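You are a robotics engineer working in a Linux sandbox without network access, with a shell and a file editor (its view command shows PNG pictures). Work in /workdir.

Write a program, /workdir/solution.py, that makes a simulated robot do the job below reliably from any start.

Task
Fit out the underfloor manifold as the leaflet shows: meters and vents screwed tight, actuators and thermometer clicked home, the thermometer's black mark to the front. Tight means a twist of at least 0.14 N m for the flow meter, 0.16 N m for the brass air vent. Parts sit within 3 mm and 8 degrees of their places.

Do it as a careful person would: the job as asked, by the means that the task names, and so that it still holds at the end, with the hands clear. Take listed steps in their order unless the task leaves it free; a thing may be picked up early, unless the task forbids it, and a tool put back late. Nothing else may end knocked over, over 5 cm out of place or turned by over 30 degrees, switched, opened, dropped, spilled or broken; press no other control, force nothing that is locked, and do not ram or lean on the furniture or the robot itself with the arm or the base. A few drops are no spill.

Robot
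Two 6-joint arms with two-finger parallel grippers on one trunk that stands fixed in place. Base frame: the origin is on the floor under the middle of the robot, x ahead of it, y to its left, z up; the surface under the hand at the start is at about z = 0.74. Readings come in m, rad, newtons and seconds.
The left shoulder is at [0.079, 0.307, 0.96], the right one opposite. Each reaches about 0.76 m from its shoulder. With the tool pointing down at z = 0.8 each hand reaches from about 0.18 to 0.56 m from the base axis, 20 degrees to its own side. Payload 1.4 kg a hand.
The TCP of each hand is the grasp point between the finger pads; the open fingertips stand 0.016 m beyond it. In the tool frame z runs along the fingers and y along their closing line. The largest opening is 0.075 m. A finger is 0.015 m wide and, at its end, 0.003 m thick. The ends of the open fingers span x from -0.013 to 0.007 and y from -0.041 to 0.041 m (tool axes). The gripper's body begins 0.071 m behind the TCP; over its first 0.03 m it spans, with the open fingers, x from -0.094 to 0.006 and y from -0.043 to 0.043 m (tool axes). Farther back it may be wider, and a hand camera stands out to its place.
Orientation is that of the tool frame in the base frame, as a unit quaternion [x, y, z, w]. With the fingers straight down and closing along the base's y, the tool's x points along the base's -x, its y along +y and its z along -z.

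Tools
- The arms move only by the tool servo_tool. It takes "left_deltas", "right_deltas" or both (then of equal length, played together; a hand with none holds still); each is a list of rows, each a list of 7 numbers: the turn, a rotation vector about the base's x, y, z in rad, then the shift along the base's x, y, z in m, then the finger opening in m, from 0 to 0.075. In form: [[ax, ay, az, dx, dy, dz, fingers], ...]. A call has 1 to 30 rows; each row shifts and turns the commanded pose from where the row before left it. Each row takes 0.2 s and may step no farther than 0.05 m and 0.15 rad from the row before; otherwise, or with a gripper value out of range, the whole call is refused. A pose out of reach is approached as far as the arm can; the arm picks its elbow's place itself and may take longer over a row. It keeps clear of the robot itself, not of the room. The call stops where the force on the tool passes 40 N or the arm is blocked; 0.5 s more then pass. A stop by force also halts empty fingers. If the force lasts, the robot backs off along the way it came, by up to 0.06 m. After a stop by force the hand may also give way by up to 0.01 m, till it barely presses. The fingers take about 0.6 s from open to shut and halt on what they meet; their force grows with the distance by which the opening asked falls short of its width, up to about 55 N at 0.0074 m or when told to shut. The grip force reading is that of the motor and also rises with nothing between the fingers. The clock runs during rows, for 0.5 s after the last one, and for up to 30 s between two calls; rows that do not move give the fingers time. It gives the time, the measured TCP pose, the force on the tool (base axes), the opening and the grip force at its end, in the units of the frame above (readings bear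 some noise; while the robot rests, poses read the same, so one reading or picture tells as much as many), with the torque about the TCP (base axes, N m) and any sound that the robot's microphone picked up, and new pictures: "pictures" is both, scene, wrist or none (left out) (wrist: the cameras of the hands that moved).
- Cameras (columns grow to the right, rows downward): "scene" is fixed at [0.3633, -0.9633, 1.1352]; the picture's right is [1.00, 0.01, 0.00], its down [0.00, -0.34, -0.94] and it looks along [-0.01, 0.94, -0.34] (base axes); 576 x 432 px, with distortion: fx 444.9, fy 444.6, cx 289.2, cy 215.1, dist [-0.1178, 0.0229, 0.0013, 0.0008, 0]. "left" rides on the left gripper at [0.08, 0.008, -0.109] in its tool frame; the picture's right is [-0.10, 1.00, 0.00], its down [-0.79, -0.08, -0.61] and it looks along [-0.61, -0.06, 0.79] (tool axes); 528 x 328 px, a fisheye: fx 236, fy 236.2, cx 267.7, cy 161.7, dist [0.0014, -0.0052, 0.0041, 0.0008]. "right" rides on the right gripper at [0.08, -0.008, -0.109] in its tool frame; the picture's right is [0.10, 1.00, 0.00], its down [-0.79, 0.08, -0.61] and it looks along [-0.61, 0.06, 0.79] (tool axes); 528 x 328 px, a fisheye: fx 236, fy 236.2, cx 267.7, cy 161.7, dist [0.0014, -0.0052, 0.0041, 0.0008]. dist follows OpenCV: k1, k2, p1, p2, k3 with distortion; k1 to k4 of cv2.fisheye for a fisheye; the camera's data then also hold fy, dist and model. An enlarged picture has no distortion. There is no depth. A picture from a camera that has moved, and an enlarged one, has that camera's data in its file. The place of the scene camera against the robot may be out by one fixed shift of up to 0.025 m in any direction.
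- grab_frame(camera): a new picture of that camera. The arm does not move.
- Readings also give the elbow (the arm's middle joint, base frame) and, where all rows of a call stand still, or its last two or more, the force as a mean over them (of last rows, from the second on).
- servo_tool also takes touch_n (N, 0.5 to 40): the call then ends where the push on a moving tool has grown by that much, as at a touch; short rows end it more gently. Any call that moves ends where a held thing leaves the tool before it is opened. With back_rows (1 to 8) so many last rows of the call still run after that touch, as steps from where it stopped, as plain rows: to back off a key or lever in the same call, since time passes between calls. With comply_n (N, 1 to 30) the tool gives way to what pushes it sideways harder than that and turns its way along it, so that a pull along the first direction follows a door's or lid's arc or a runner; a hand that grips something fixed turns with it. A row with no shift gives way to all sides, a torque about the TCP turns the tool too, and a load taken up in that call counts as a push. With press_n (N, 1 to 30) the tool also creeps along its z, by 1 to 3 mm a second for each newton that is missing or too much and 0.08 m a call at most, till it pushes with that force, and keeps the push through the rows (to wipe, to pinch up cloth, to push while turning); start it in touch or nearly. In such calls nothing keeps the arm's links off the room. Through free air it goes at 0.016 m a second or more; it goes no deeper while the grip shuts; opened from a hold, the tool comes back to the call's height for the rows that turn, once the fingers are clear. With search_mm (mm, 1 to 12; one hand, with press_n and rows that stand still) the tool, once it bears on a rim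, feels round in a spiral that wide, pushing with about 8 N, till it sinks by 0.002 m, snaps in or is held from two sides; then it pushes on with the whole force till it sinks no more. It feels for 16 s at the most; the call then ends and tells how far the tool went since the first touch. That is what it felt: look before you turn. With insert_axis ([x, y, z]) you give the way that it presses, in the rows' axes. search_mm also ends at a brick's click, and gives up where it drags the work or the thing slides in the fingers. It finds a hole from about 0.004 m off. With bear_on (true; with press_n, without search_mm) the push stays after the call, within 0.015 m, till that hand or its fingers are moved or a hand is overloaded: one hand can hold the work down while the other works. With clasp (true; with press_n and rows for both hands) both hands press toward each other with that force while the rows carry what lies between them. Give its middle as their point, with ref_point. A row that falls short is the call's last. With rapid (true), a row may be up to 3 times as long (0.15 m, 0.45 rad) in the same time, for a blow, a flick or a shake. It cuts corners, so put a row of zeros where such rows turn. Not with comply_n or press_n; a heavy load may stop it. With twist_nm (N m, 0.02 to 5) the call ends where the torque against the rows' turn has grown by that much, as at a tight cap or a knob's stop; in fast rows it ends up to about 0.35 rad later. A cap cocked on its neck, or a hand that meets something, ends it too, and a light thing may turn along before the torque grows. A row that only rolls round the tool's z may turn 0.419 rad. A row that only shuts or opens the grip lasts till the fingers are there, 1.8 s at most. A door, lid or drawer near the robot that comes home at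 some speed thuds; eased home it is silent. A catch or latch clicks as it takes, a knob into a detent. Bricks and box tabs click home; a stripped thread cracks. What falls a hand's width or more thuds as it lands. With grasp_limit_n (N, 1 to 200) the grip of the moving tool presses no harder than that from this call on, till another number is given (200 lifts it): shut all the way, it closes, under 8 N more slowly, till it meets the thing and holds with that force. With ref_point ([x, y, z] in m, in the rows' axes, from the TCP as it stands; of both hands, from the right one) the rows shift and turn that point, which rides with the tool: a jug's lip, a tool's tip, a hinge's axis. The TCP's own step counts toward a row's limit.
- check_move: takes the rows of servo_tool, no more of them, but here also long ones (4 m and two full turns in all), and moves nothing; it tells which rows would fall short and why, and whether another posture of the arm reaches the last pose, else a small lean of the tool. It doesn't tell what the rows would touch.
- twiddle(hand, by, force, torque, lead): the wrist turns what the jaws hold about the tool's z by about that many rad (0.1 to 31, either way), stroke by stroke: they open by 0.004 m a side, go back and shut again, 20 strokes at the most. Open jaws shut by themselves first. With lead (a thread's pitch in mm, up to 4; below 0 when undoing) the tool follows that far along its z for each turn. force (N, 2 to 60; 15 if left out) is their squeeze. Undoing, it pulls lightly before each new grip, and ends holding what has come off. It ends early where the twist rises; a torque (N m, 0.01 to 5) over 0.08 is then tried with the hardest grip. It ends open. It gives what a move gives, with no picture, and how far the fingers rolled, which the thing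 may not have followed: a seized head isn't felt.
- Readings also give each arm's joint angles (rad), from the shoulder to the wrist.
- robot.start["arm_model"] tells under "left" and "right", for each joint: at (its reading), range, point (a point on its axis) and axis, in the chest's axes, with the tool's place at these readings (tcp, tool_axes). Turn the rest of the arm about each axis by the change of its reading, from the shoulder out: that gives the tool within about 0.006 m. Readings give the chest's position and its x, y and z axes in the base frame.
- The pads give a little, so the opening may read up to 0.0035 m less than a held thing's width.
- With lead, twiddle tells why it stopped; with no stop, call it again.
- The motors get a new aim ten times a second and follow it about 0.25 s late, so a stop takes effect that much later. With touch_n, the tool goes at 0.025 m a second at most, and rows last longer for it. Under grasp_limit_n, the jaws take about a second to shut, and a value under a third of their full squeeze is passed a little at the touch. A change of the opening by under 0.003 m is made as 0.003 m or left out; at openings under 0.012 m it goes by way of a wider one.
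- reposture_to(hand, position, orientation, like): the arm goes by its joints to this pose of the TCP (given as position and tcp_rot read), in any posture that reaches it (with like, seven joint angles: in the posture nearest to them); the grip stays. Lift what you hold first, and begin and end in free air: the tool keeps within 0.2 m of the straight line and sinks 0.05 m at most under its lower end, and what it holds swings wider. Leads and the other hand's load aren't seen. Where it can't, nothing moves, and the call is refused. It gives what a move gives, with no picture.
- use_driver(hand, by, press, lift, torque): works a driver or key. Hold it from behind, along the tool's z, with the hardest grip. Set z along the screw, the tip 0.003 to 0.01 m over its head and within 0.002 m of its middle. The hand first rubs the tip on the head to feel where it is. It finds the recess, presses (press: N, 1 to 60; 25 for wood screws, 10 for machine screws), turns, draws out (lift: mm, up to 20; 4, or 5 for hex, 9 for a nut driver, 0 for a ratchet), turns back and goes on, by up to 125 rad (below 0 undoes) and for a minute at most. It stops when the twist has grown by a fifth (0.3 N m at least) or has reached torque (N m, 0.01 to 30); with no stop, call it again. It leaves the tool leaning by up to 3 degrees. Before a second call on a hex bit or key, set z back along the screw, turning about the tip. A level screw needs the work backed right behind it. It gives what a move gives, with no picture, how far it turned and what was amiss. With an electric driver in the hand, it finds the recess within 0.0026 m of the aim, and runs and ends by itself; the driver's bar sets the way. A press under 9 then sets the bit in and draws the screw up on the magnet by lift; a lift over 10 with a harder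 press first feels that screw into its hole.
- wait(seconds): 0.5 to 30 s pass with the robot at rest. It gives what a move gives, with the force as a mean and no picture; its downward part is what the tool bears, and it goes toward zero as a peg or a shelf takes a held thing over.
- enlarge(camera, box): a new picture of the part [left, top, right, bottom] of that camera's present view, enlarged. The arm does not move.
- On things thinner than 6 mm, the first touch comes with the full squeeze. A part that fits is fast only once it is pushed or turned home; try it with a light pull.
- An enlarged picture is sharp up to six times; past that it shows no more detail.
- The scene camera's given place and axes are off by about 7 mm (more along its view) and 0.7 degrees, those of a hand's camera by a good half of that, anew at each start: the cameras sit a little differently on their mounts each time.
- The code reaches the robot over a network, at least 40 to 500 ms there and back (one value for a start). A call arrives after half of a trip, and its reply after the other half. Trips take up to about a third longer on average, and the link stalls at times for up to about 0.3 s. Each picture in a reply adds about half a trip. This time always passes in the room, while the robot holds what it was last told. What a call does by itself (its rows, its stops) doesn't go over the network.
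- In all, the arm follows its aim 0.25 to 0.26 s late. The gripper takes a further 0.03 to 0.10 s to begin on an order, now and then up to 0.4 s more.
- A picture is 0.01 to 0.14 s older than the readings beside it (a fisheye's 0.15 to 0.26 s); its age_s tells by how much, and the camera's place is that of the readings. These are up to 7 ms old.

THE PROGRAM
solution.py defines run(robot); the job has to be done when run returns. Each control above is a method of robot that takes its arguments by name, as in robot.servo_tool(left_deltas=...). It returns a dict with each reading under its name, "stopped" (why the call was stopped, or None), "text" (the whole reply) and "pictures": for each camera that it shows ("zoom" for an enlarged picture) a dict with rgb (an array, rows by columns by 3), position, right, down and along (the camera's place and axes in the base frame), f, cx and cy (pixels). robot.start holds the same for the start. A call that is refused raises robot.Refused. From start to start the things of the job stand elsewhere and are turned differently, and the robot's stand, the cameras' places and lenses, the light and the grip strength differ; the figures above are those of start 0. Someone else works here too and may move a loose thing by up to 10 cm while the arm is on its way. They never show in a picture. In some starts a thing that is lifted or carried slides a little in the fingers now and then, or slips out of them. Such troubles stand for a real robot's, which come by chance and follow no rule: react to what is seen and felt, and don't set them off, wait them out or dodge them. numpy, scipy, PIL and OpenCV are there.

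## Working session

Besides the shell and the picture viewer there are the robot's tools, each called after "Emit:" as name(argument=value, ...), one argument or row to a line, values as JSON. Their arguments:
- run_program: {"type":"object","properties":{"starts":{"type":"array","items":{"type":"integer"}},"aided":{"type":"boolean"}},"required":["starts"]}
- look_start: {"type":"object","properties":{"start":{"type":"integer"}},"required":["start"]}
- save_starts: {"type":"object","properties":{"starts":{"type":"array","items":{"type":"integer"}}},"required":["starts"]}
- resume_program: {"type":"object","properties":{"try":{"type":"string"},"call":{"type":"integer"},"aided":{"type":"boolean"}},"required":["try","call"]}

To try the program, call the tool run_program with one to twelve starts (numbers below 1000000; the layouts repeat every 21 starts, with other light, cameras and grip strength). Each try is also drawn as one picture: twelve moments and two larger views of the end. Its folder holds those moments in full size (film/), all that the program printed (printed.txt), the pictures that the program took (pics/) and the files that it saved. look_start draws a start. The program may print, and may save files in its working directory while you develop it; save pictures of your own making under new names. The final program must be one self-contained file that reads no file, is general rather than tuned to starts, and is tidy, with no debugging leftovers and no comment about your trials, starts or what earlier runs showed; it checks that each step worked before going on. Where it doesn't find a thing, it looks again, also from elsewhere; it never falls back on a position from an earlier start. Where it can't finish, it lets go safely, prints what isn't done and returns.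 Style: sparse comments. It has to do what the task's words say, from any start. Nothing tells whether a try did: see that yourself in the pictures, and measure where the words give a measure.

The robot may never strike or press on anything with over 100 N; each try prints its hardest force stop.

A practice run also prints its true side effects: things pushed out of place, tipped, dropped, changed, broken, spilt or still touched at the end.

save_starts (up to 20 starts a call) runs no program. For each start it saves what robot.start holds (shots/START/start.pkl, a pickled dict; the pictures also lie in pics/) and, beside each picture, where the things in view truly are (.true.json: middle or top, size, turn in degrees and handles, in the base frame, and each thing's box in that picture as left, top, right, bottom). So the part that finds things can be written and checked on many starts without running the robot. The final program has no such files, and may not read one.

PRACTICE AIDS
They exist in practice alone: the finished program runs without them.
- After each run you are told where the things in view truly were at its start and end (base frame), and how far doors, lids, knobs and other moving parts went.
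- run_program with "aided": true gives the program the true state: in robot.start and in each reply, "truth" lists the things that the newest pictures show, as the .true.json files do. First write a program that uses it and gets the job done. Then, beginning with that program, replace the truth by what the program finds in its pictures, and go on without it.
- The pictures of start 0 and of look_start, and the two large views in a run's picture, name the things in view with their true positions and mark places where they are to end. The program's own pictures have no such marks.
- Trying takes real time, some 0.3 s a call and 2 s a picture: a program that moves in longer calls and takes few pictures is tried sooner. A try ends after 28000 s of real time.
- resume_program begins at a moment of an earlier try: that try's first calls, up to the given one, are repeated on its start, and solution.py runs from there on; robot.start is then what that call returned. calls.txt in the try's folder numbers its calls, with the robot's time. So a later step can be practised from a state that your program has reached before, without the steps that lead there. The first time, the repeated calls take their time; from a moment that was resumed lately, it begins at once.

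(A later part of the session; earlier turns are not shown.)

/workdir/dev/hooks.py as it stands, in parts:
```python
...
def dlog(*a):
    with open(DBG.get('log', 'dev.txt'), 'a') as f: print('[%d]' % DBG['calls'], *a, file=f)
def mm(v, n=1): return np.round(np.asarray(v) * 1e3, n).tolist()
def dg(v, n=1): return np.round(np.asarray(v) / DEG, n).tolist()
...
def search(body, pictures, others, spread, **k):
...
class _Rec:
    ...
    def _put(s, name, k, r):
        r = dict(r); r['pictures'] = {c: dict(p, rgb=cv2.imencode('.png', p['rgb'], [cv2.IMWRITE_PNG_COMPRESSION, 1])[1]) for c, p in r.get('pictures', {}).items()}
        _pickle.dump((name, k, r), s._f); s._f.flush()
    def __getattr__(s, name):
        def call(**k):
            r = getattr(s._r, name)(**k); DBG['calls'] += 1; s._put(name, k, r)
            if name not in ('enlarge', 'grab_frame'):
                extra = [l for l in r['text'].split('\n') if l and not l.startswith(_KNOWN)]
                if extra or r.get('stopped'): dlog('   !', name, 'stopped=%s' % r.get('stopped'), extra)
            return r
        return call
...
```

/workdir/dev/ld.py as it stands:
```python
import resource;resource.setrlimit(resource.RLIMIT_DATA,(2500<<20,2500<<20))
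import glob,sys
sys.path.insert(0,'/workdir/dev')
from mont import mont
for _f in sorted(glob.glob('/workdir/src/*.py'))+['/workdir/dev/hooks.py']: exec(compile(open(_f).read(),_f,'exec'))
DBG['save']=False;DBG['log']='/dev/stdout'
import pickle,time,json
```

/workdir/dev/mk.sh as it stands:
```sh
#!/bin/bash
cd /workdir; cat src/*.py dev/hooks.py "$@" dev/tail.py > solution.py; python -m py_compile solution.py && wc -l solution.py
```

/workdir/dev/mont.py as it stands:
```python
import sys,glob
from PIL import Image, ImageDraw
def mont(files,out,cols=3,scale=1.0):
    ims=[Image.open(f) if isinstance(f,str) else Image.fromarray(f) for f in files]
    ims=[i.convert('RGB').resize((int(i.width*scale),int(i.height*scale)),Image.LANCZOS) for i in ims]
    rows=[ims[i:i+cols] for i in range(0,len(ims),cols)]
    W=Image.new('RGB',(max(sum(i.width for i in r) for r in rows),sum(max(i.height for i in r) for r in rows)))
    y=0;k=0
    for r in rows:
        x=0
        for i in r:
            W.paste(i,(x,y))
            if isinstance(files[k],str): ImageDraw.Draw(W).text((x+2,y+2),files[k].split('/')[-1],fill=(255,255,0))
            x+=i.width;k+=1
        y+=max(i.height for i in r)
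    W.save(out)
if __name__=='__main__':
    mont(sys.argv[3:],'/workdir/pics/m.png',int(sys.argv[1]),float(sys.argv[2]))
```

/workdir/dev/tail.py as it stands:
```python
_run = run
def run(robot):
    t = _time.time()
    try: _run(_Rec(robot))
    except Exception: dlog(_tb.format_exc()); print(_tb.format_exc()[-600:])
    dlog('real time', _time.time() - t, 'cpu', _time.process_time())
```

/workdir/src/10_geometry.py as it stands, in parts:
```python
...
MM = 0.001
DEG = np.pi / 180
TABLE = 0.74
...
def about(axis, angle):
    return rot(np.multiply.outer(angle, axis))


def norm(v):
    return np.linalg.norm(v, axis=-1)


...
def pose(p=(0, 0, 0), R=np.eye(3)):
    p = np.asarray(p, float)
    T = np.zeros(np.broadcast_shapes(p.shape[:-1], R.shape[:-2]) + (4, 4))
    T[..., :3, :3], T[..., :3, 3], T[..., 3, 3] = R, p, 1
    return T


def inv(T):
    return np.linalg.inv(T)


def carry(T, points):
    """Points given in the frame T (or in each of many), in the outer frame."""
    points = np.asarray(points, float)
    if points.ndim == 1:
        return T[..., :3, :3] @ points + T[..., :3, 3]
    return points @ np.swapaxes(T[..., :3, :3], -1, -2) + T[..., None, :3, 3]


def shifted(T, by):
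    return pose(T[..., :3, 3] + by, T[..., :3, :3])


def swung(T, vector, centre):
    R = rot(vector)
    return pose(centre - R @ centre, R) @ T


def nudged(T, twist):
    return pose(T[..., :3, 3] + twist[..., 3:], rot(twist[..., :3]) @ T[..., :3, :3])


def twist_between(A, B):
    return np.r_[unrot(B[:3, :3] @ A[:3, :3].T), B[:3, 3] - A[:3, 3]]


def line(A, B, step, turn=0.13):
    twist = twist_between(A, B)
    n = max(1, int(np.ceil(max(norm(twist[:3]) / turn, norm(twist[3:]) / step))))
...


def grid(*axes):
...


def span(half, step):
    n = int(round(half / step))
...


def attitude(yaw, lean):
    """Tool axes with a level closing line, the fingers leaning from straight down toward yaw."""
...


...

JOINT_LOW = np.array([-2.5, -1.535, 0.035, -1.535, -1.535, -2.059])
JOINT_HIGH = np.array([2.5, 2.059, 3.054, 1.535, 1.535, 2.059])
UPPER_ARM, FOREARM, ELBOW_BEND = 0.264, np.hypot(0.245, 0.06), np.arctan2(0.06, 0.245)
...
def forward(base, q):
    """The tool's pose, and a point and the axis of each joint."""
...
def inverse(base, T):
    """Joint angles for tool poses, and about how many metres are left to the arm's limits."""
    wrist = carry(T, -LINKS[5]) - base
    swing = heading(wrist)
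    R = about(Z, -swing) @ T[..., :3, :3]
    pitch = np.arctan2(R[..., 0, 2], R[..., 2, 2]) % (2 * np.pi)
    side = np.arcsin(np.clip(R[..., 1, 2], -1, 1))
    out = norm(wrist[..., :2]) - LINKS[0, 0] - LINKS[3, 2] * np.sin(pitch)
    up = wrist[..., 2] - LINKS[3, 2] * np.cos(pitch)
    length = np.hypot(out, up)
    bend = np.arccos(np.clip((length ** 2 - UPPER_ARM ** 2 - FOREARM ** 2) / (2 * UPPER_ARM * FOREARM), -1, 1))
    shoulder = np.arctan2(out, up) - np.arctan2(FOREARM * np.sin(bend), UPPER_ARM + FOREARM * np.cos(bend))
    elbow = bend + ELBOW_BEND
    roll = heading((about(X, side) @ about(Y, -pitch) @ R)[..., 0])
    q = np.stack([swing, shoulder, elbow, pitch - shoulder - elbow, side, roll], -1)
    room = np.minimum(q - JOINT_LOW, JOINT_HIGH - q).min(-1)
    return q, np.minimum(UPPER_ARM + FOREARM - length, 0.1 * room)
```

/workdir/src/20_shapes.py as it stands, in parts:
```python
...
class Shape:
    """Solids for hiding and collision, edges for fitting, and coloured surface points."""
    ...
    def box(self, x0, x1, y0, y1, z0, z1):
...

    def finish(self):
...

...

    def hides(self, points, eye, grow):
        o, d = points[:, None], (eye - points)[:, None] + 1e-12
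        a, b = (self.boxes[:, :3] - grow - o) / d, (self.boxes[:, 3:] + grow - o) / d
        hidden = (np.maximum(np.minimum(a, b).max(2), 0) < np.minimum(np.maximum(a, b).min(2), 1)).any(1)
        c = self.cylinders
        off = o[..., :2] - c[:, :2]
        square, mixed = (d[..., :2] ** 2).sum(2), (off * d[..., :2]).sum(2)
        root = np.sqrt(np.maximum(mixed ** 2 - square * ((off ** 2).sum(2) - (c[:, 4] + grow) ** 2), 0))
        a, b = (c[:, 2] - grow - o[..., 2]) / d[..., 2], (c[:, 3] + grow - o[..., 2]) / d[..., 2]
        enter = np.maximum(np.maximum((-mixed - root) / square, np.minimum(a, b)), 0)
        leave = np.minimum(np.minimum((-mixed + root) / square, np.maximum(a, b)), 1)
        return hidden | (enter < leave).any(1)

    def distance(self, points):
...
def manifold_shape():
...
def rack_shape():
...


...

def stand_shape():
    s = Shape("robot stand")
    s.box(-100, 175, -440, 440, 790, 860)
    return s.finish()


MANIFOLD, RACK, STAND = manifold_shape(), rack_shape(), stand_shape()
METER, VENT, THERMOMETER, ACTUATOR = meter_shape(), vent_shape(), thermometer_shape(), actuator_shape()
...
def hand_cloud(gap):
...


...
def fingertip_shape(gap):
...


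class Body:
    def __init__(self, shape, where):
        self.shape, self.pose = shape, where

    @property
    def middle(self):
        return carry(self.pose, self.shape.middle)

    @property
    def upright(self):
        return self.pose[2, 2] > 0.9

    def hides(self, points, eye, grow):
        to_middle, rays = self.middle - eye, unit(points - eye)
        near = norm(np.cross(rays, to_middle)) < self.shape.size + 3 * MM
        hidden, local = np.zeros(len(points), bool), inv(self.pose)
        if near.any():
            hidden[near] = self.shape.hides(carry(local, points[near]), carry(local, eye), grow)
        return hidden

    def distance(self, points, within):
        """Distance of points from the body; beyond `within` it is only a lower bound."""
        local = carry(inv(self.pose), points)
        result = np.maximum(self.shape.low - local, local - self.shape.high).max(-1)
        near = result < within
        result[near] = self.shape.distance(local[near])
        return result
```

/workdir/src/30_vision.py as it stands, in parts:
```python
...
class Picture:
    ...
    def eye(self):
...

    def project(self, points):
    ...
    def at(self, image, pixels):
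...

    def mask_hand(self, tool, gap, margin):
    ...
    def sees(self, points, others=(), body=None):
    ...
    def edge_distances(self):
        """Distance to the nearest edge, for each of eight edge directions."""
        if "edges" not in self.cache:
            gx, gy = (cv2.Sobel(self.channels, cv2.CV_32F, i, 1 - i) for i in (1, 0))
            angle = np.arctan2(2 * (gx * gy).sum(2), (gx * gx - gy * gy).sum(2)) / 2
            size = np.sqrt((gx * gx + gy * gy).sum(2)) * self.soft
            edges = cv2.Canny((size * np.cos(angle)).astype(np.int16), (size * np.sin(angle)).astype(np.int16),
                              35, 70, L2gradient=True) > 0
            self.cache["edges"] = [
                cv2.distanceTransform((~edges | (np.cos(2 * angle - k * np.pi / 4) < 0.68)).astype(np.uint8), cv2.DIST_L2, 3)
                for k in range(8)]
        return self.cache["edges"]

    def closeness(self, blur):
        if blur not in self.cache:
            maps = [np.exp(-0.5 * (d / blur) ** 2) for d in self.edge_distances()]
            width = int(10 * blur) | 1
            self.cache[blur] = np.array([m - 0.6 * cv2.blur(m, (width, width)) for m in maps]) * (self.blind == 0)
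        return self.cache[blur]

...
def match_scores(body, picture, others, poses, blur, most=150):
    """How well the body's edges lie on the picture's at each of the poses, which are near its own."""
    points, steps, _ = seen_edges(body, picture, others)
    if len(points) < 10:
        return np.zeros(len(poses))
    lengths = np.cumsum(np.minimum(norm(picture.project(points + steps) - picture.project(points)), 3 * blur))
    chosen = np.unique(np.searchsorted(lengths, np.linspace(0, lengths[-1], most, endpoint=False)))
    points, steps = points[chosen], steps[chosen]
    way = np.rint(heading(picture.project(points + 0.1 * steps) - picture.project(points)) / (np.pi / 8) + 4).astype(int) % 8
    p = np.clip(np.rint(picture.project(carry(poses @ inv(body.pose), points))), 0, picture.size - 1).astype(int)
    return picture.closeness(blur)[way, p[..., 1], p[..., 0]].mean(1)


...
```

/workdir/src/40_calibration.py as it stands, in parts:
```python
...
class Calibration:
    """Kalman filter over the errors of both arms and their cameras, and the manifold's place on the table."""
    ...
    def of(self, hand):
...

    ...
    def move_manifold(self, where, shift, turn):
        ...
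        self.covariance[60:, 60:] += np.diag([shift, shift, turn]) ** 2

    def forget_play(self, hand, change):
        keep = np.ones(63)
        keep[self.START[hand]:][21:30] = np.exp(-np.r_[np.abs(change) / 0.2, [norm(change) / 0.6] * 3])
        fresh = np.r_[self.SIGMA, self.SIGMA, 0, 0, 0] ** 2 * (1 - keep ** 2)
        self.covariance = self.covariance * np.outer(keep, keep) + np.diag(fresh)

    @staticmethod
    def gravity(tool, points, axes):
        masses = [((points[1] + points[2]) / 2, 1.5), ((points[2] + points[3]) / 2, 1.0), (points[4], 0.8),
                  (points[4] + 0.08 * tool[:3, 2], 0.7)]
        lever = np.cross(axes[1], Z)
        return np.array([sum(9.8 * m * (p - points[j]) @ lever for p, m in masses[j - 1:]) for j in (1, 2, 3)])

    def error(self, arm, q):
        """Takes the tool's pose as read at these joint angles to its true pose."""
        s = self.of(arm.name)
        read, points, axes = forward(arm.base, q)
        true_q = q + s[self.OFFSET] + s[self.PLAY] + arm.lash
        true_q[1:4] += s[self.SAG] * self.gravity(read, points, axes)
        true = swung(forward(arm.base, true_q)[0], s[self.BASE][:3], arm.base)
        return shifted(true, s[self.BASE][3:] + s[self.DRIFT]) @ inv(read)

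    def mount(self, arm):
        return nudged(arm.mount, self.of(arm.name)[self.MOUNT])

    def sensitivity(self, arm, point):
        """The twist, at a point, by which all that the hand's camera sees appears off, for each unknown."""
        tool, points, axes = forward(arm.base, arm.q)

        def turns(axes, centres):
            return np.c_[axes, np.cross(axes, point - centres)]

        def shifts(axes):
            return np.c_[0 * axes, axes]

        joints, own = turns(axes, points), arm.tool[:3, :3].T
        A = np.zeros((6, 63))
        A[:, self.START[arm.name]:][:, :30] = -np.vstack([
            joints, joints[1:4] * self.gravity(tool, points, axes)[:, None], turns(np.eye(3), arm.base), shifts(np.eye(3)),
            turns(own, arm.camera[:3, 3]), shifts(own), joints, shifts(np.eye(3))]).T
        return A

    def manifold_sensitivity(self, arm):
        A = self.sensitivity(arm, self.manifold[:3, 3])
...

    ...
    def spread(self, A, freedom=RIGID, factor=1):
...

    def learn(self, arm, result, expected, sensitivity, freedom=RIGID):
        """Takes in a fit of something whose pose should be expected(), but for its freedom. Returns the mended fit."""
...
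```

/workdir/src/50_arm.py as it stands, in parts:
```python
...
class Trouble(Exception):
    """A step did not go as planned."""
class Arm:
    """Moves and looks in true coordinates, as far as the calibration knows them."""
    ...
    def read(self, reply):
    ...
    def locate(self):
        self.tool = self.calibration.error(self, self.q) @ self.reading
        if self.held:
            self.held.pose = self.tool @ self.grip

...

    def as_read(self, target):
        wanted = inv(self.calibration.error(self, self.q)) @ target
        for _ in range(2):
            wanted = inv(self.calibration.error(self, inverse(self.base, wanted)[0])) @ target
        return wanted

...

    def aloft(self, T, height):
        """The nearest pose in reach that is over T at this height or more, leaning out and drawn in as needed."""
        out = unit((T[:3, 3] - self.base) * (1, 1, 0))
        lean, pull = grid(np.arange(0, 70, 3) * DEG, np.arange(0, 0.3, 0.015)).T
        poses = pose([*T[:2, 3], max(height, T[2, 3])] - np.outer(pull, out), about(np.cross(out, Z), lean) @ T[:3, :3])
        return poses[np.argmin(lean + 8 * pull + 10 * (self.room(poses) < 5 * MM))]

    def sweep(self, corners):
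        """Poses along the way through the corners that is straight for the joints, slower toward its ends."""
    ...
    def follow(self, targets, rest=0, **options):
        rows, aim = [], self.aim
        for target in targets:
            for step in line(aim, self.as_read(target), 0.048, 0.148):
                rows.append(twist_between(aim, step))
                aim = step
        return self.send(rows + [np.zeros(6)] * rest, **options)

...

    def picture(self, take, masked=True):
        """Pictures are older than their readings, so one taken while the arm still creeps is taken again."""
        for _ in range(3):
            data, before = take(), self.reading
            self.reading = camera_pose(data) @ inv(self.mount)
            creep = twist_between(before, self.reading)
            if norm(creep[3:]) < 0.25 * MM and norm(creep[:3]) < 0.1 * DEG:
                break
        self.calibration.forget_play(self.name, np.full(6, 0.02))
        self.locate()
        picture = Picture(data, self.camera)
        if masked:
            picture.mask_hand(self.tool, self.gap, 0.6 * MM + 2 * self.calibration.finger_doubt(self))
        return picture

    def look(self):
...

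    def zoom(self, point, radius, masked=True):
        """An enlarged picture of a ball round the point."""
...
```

```bash
cd /workdir && python3 - <<'E'
import re
p='src/40_calibration.py';s=open(p).read()
a=s.index("    @staticmethod\n    def gravity");b=s.index("    def mount(self, arm)")
s=s[:a]+'''    @staticmethod
    def gravity(q):
        """The torque of the arm's own weight on its three pitch joints."""
        upper, fore, wrist = np.moveaxis(np.cumsum(q[..., 1:4], -1), -1, 0)
        third = np.sin(wrist) * (1.09 + 0.55 * np.cos(q[..., 4]))
        second = third + 4.95 * np.sin(fore - ELBOW_BEND)
        return np.stack([second + 8.4 * np.sin(upper), second, third], -1)

    def joint_errors(self, arm, q):
        s = self.of(arm.name)
        errors = s[self.OFFSET] + s[self.PLAY] + arm.lash + 0 * q
        errors[..., 1:4] += s[self.SAG] * self.gravity(q)
        return errors

    def base_error(self, arm):
        s = self.of(arm.name)
        return shifted(swung(np.eye(4), s[self.BASE][:3], arm.base), s[self.BASE][3:] + s[self.DRIFT])

    def error(self, arm):
        """Takes the tool's pose as it is read to its true pose."""
        true = self.base_error(arm) @ forward(arm.base, arm.q + self.joint_errors(arm, arm.q))[0]
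        return true @ inv(forward(arm.base, arm.q)[0])

    def joints(self, arm, targets):
        """The joint readings at which the tool is truly at the targets, and the metres left to the arm's limits."""
        true, spare = inverse(arm.base, inv(self.base_error(arm)) @ targets)
        q = true - self.joint_errors(arm, true - self.joint_errors(arm, true))
        return q, np.minimum(spare, 0.1 * np.minimum(q - JOINT_LOW, JOINT_HIGH - q).min(-1))

'''+s[b:]
s=s.replace("tool, points, axes = forward(arm.base, arm.q)","_, points, axes = forward(arm.base, arm.q)").replace("self.gravity(tool, points, axes)[:, None]","self.gravity(arm.q)[:, None]")
open(p,'w').write(s)
p='src/10_geometry.py';s=open(p).read()
s=s.replace('''    """Joint angles for tool poses, and about how many metres are left to the arm's limits."""''','''    """Joint angles for tool poses, and how much farther the arm could stretch."""''')
s=s.replace('''    room = np.minimum(q - JOINT_LOW, JOINT_HIGH - q).min(-1)
    return q, np.minimum(UPPER_ARM + FOREARM - length, 0.1 * room)''','''    return q, UPPER_ARM + FOREARM - length''').replace("[-2.5, -1.535, 0.035,","[-2.5, -1.535, 0.4,")
open(p,'w').write(s)
p='src/50_arm.py';s=open(p).read()
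a=s.index("    def as_read");b=s.index("    def aloft")
s=s[:a]+'''    def as_read(self, targets):
        return forward(self.base, self.calibration.joints(self, targets)[0])[0]

    def room(self, targets):
        return self.calibration.joints(self, targets)[1]

'''+s[b:]
s=s.replace("self.calibration.error(self, self.q)","self.calibration.error(self)")
s=s.replace('''        for target in targets:
            for step in line(aim, self.as_read(target), 0.048, 0.148):''','''        for target in self.as_read(np.array(targets)):
            for step in line(aim, target, 0.048, 0.148):''')
open(p,'w').write(s)
p='src/30_vision.py';s=open(p).read()
s=s.replace('''            maps = [np.exp(-0.5 * (d / blur) ** 2) for d in self.edge_distances()]
            width = int(10 * blur) | 1
            self.cache[blur] = np.array([m - 0.6 * cv2.blur(m, (width, width)) for m in maps]) * (self.blind == 0)''','''            bell = (120 * np.exp(-0.5 * (np.arange(256) / 8 / blur) ** 2)).astype(np.uint8)
            maps, width = [cv2.LUT(d, bell) for d in self.edge_distances()], int(10 * blur) | 1
            maps = [cv2.addWeighted(m, 1, cv2.blur(m, (width, width)), -0.6, 0, dtype=cv2.CV_8S) for m in maps]
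            self.cache[blur] = np.array(maps) * (self.blind == 0)''')
s=s.replace('''            self.cache["edges"] = [
                cv2.distanceTransform((~edges | (np.cos(2 * angle - k * np.pi / 4) < 0.68)).astype(np.uint8), cv2.DIST_L2, 3)
                for k in range(8)]''','''            self.cache["edges"] = []
            for k in range(8):
                free = np.ones(edges.shape, np.uint8)
                free[edges] = np.cos(2 * angle[edges] - k * np.pi / 4) < 0.68
                self.cache["edges"].append(cv2.convertScaleAbs(cv2.distanceTransform(free, cv2.DIST_L2, 3).clip(0, 99), alpha=8))''')
s=s.replace('''Distance to the nearest edge, for each of eight edge directions.''','''Distance to the nearest edge in eighths of a pixel, for each of eight edge directions.''')
s=s.replace("return picture.closeness(blur)[way, p[..., 1], p[..., 0]].mean(1)","return picture.closeness(blur)[way, p[..., 1], p[..., 0]].mean(1) / 120")
open(p,'w').write(s)
E
cat > /tmp/a.py <<'E'
exec(open('/workdir/dev/ld.py').read())
base=np.array([.06,.3,.96])
def room(T):
    q,s=inverse(base,T);return np.minimum(s,.1*np.minimum(q-JOINT_LOW,JOINT_HIGH-q).min(-1))
for z in (.86,.885):
  print('z',z,'lean',list(range(0,50,5)))
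  for d in np.arange(.3,.64,.03):
    out=[]
    for lean in range(0,50,5):
        R=attitude(span(130,2)*DEG,np.full(131,lean*DEG));T=pose(np.array([.06+d,.3,z])-R@(-.001,0,.009),R)
        out.append(int((room(T)>.005).sum()*2))
    print('%.2f'%d,out)
E
python3 /tmp/a.py
```

```text
z 0.86 lean [0, 5, 10, 15, 20, 25, 30, 35, 40, 45]
0.30 [246, 238, 234, 226, 222, 214, 206, 198, 190, 182]
0.33 [242, 238, 234, 226, 222, 214, 206, 202, 194, 186]
0.36 [242, 238, 234, 226, 222, 214, 210, 202, 194, 190]
0.39 [242, 238, 234, 226, 222, 218, 210, 206, 198, 190]
0.42 [242, 238, 234, 226, 222, 218, 210, 206, 198, 194]
0.45 [242, 238, 234, 226, 222, 218, 210, 202, 194, 190]
0.48 [140, 238, 234, 226, 214, 202, 194, 186, 182, 178]
0.51 [52, 32, 0, 166, 170, 170, 170, 170, 170, 166]
0.54 [0, 0, 0, 0, 90, 122, 134, 142, 146, 150]
0.57 [0, 0, 0, 0, 0, 50, 94, 110, 122, 130]
0.60 [0, 0, 0, 0, 0, 0, 0, 70, 94, 106]
0.63 [0, 0, 0, 0, 0, 0, 0, 0, 54, 78]
z 0.885 lean [0, 5, 10, 15, 20, 25, 30, 35, 40, 45]
0.30 [246, 238, 234, 226, 222, 214, 206, 198, 190, 182]
0.33 [242, 238, 234, 226, 222, 214, 206, 202, 194, 186]
0.36 [242, 238, 234, 226, 222, 214, 210, 202, 194, 190]
0.39 [242, 238, 234, 226, 222, 218, 210, 206, 198, 190]
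0.42 [242, 238, 234, 226, 222, 218, 210, 206, 198, 190]
0.45 [242, 238, 234, 226, 222, 210, 198, 194, 186, 182]
0.48 [96, 192, 234, 202, 190, 186, 182, 178, 174, 174]
0.51 [16, 0, 0, 122, 150, 158, 162, 162, 162, 162]
0.54 [0, 0, 0, 0, 58, 106, 126, 134, 138, 142]
0.57 [0, 0, 0, 0, 0, 0, 78, 102, 114, 122]
0.60 [0, 0, 0, 0, 0, 0, 0, 58, 86, 102]
0.63 [0, 0, 0, 0, 0, 0, 0, 0, 38, 70]
```

```bash
cd /workdir && cat > src/45_bench.py <<'E'


# ---------------------------------------------------------------- what stands on the table

class Bench:
    def __init__(self):
        self.manifold, self.rack, self.parts = None, None, []
        self.stand = Body(STAND, np.eye(4))

    @property
    def bodies(self):
        return [body for body in (self.manifold, self.rack, self.stand, *self.parts) if body]

    def of(self, shape):
        return [part for part in self.parts if part.shape is shape]

    def clearance(self, poses, cloud, ignore=(), within=0.02):
        """The least distance of the cloud from the table and from all on it, at each of the poses."""
        points = carry(poses, cloud)
        least = np.minimum(within, points[..., 2].min(1) - TABLE)
        index, which = np.nonzero(points[..., 2] < TABLE + 0.17 + within)
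        x, y, z = points[index, which].T.copy()
        for body in self.bodies:
            if body not in ignore:
                low, high = body.bounds(within)
                near = (z < high[2]) & (x > low[0]) & (x < high[0]) & (y > low[1]) & (y < high[1])
                if near.any():
                    np.minimum.at(least, index[near], body.distance(np.c_[x[near], y[near], z[near]], within))
        return least
E
python3 - <<'E'
p='/workdir/src/20_shapes.py';s=open(p).read()
s=s.replace('''    def hides(self, points, eye, grow):
        to_middle''','''    def bounds(self, margin):
        corners = carry(self.pose, grid(*zip(self.shape.low, self.shape.high)))
        return corners.min(0) - margin, corners.max(0) + margin

    def hides(self, points, eye, grow):
        to_middle''')
open(p,'w').write(s)
p='/workdir/src/50_arm.py';s=open(p).read()
s=s.replace('''    def picture(self, take''','''    @property
    def cloud(self):
        hand = hand_cloud(max(self.gap, self.opening * self.GAP_SCALE))
        return np.r_[hand, carry(self.grip, self.held.shape.edges[::3, :3])] if self.held else hand

    @property
    def berth(self):
        turned = about(Z, self.side * 60 * DEG)
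        return pose(self.base + turned @ (0.3, 0, 0.07), turned @ attitude(0, 15 * DEG))

    def lookouts(self):
        swing, out, up, lean, turn = grid(np.arange(-70, 50, 19) * DEG * self.side, np.arange(0.22, 0.6, 0.08), (0.03, 0.13),
                                          np.arange(0, 50, 15) * DEG, span(50, 50) * DEG).T
        poses = pose(self.base + np.c_[out * np.cos(swing), out * np.sin(swing), up], attitude(swing + turn, lean))
        return poses[(self.room(poses) > 0.012) & (poses[:, 0, 3] > 0.24)]

    def picture(self, take''')
open(p,'w').write(s)
E
cat > src/60_worker.py <<'E'


# ---------------------------------------------------------------- getting about and keeping track of things

class Worker:
    def __init__(self, robot):
        self.calibration, self.bench = Calibration(), Bench()
        self.arms = [Arm(robot, name, self.calibration) for name in ("right", "left")]
        self.active = None

    def travel(self, arm, target):
        """Goes to the target over everything in the way; the other arm first makes room."""
        if arm is not self.active:
            self.park(self.arms[arm is self.arms[0]])
            self.active = arm
        self.cross(arm, target)

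    def park(self, arm):
        if norm(arm.tool[:3, 3] - arm.berth[:3, 3]) > 0.04:
            self.cross(arm, arm.berth)

    def cross(self, arm, target):
        start, ways = arm.goal, []
        for height in TABLE + np.array([0, 0.11, 0.15, 0.19, 0.22, 0.25, 0.28]):
            path = arm.sweep([start, arm.aloft(start, height), arm.aloft(target, height), target])
            clear = self.bench.clearance(np.r_[[start], path], arm.cloud, [arm.held], 0.03)
            between = np.minimum(norm(path[:, :3, 3] - start[:3, 3]), norm(path[:, :3, 3] - target[:3, 3]))
            lack = (np.minimum(0.025, min(clear[0], clear[-1]) - MM + 0.15 * between) - clear[1:]).max()
            ways.append((lack, path))
            if lack <= 0:
                break
        if not arm.follow(min(ways, key=lambda way: way[0])[1], rest=2):
            raise Trouble(f"the {arm.name} arm was held up on its way")
        arm.aim = nudged(arm.aim, 0.3 * twist_between(arm.aim, arm.reading))

    def see_fingers(self, arm):
        picture, sensitivity = arm.zoom(arm.tool[:3, 3], 0.055, masked=False), self.calibration.finger_sensitivity
        result = search(Body(fingertip_shape(arm.gap), arm.tool), [picture], [], self.calibration.spread(sensitivity(arm), factor=1.3))
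        if result.score > 0.55:
            self.calibration.learn(arm, result, lambda: arm.tool, sensitivity)

    def track(self, arm, picture):
        """Corrects the arm's calibration and the manifold's place by a picture of the manifold."""
        calibration, manifold = self.calibration, self.bench.manifold
        result = search(manifold, [picture], self.bench.bodies, calibration.spread(calibration.manifold_sensitivity(arm), factor=1.5))
        if result.score < 0.55 or result.count < 40:
            return False
        calibration.learn(arm, result, lambda: calibration.manifold, calibration.manifold_sensitivity)
        manifold.pose = calibration.manifold
        picture.camera, picture.jaws = arm.camera, (inv(arm.tool), picture.jaws[1])
        return True

    def views(self, arm, points, count):
        """Pictures from one place after another, each showing the most of the points that were seen least."""
        poses, sample = arm.lookouts(), Picture(arm.lens, arm.mount)
        sample.mask_hand(np.eye(4), arm.WIDE, 5 * MM)
        local = carry(inv(poses), points)
        shown = (sample.at(sample.blind, sample.project(local)) == 0) / (1 + (norm(local - sample.eye) / 0.55) ** 6)
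        if self.bench.manifold:
            block = Body(BARS, self.bench.manifold.pose)
            shown *= [~block.hides(points, eye, 0) for eye in carry(poses, sample.eye)]
        wanted, joints = np.ones(len(points)), inverse(arm.base, poses)[0]
        for _ in range(count):
            best = np.argmax(shown @ wanted / (1 + 0.1 * norm(joints - arm.q)))
            arm.opening = arm.WIDE
            self.travel(arm, poses[best])
            yield arm.look()
            wanted *= 1 - 0.95 * shown[best] / shown[best].max()
            shown[norm(joints - joints[best]) < 0.5] = 0
E
python3 - <<'E'
p='/workdir/src/20_shapes.py';s=open(p).read()
s=s.replace('''def stand_shape():
    s = Shape("robot stand")
    s.box(-100, 175, -440, 440, 790, 860)
    return s.finish()


MANIFOLD, RACK, STAND = manifold_shape(), rack_shape(), stand_shape()''','''def block_shape(*sides):
    s = Shape("block")
    s.box(*sides)
    return s.finish()


MANIFOLD, RACK = manifold_shape(), rack_shape()
STAND, BARS = block_shape(-100, 175, -440, 440, 790, 860), block_shape(-205, 180, -65, 65, 0, 110)''')
open(p,'w').write(s)
E
cat > dev/e3.py <<'E'
def run(robot):
    W=Worker(robot);t=[t for t in robot.start['truth'] if 'manifold' in t['name']][0]
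    W.calibration.move_manifold(pose([*t['centre'][:2],TABLE],about(Z,t['yaw']*DEG)),0,0);W.bench.manifold=Body(MANIFOLD,W.calibration.manifold)
    W.calibration.covariance[60:,60:]=np.diag([.0005,.0005,.005])**2
    done={}
    for arm in W.arms:
        pts=grid(np.arange(.2,.8,.04),np.arange(-.12,.62,.04)*arm.side,[TABLE+.01])
        for i,p in enumerate(W.views(arm,pts,4)):
            if i==0: W.see_fingers(arm);p=arm.look()
            ok=W.track(arm,p);tr=robot.last['truth']
            robot.note('wide',dict(camera=arm.camera,tool=arm.tool,gap=arm.gap,hand=arm.name,raw=arm.reading@arm.mount))
            dlog(arm.name,ok,mm(arm.tool[:3,3]),dg(arm.q),len(tr))
            for t in tr:
                key=(t['name'],round(t['centre'][0],2),round(t['centre'][1],2));c=np.array(t['centre'])
                if 'manifold' in t['name'] or not p.sees(c[None],[W.bench.manifold])[0] or norm(c-p.eye)>.62: continue
                if done.get(key,0)>=(2 if 'actu' in key[0] else 1) or (key[0] in('flow meter',) and done.get(key[0])): continue
                done[key]=done.get(key,0)+1;done[key[0]]=1
                arm.zoom(c,.07);robot.note('zoom',dict(camera=arm.camera,tool=arm.tool,gap=arm.gap,hand=arm.name,thing=t))
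E
python3 - <<'E'
p='/workdir/dev/hooks.py';s=open(p).read()
s=s.replace("    def __getattr__(s, name):","    def note(s, tag, d): _pickle.dump(('note', tag, dict(d, pictures={})), s._f); s._f.flush()\n    def __getattr__(s, name):")
s=s.replace("DBG['calls'] += 1; s._put(name, k, r)","DBG['calls'] += 1; s._put(name, k, r); s.last = r")
s=s.replace("dlog('real time', _time.time() - t, 'cpu', _time.process_time())","import resource; dlog('real time %.0f cpu %.0f mem %d' % (_time.time() - t, _time.process_time(), resource.getrusage(0).ru_maxrss // 1024))")
open(p,'w').write(s)
p='/workdir/dev/tail.py';s=open(p).read()
s=s.replace("dlog('real time', _time.time() - t, 'cpu', _time.process_time())","import resource; dlog('real time %.0f cpu %.0f mem %d' % (_time.time() - t, _time.process_time(), resource.getrusage(0).ru_maxrss // 1024))")
open(p,'w').write(s)
E
dev/mk.sh dev/e3.py; df -h . | tail -1; (for i in $(seq 60); do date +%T; ps aux --sort=-rss | head -14 | cut -c1-150 | grep -c python; sleep 10; done > /tmp/ps.txt 2>&1 &)
```

```text
1101 solution.py
/dev/vda        252G  2.0G   80G   3% /
```

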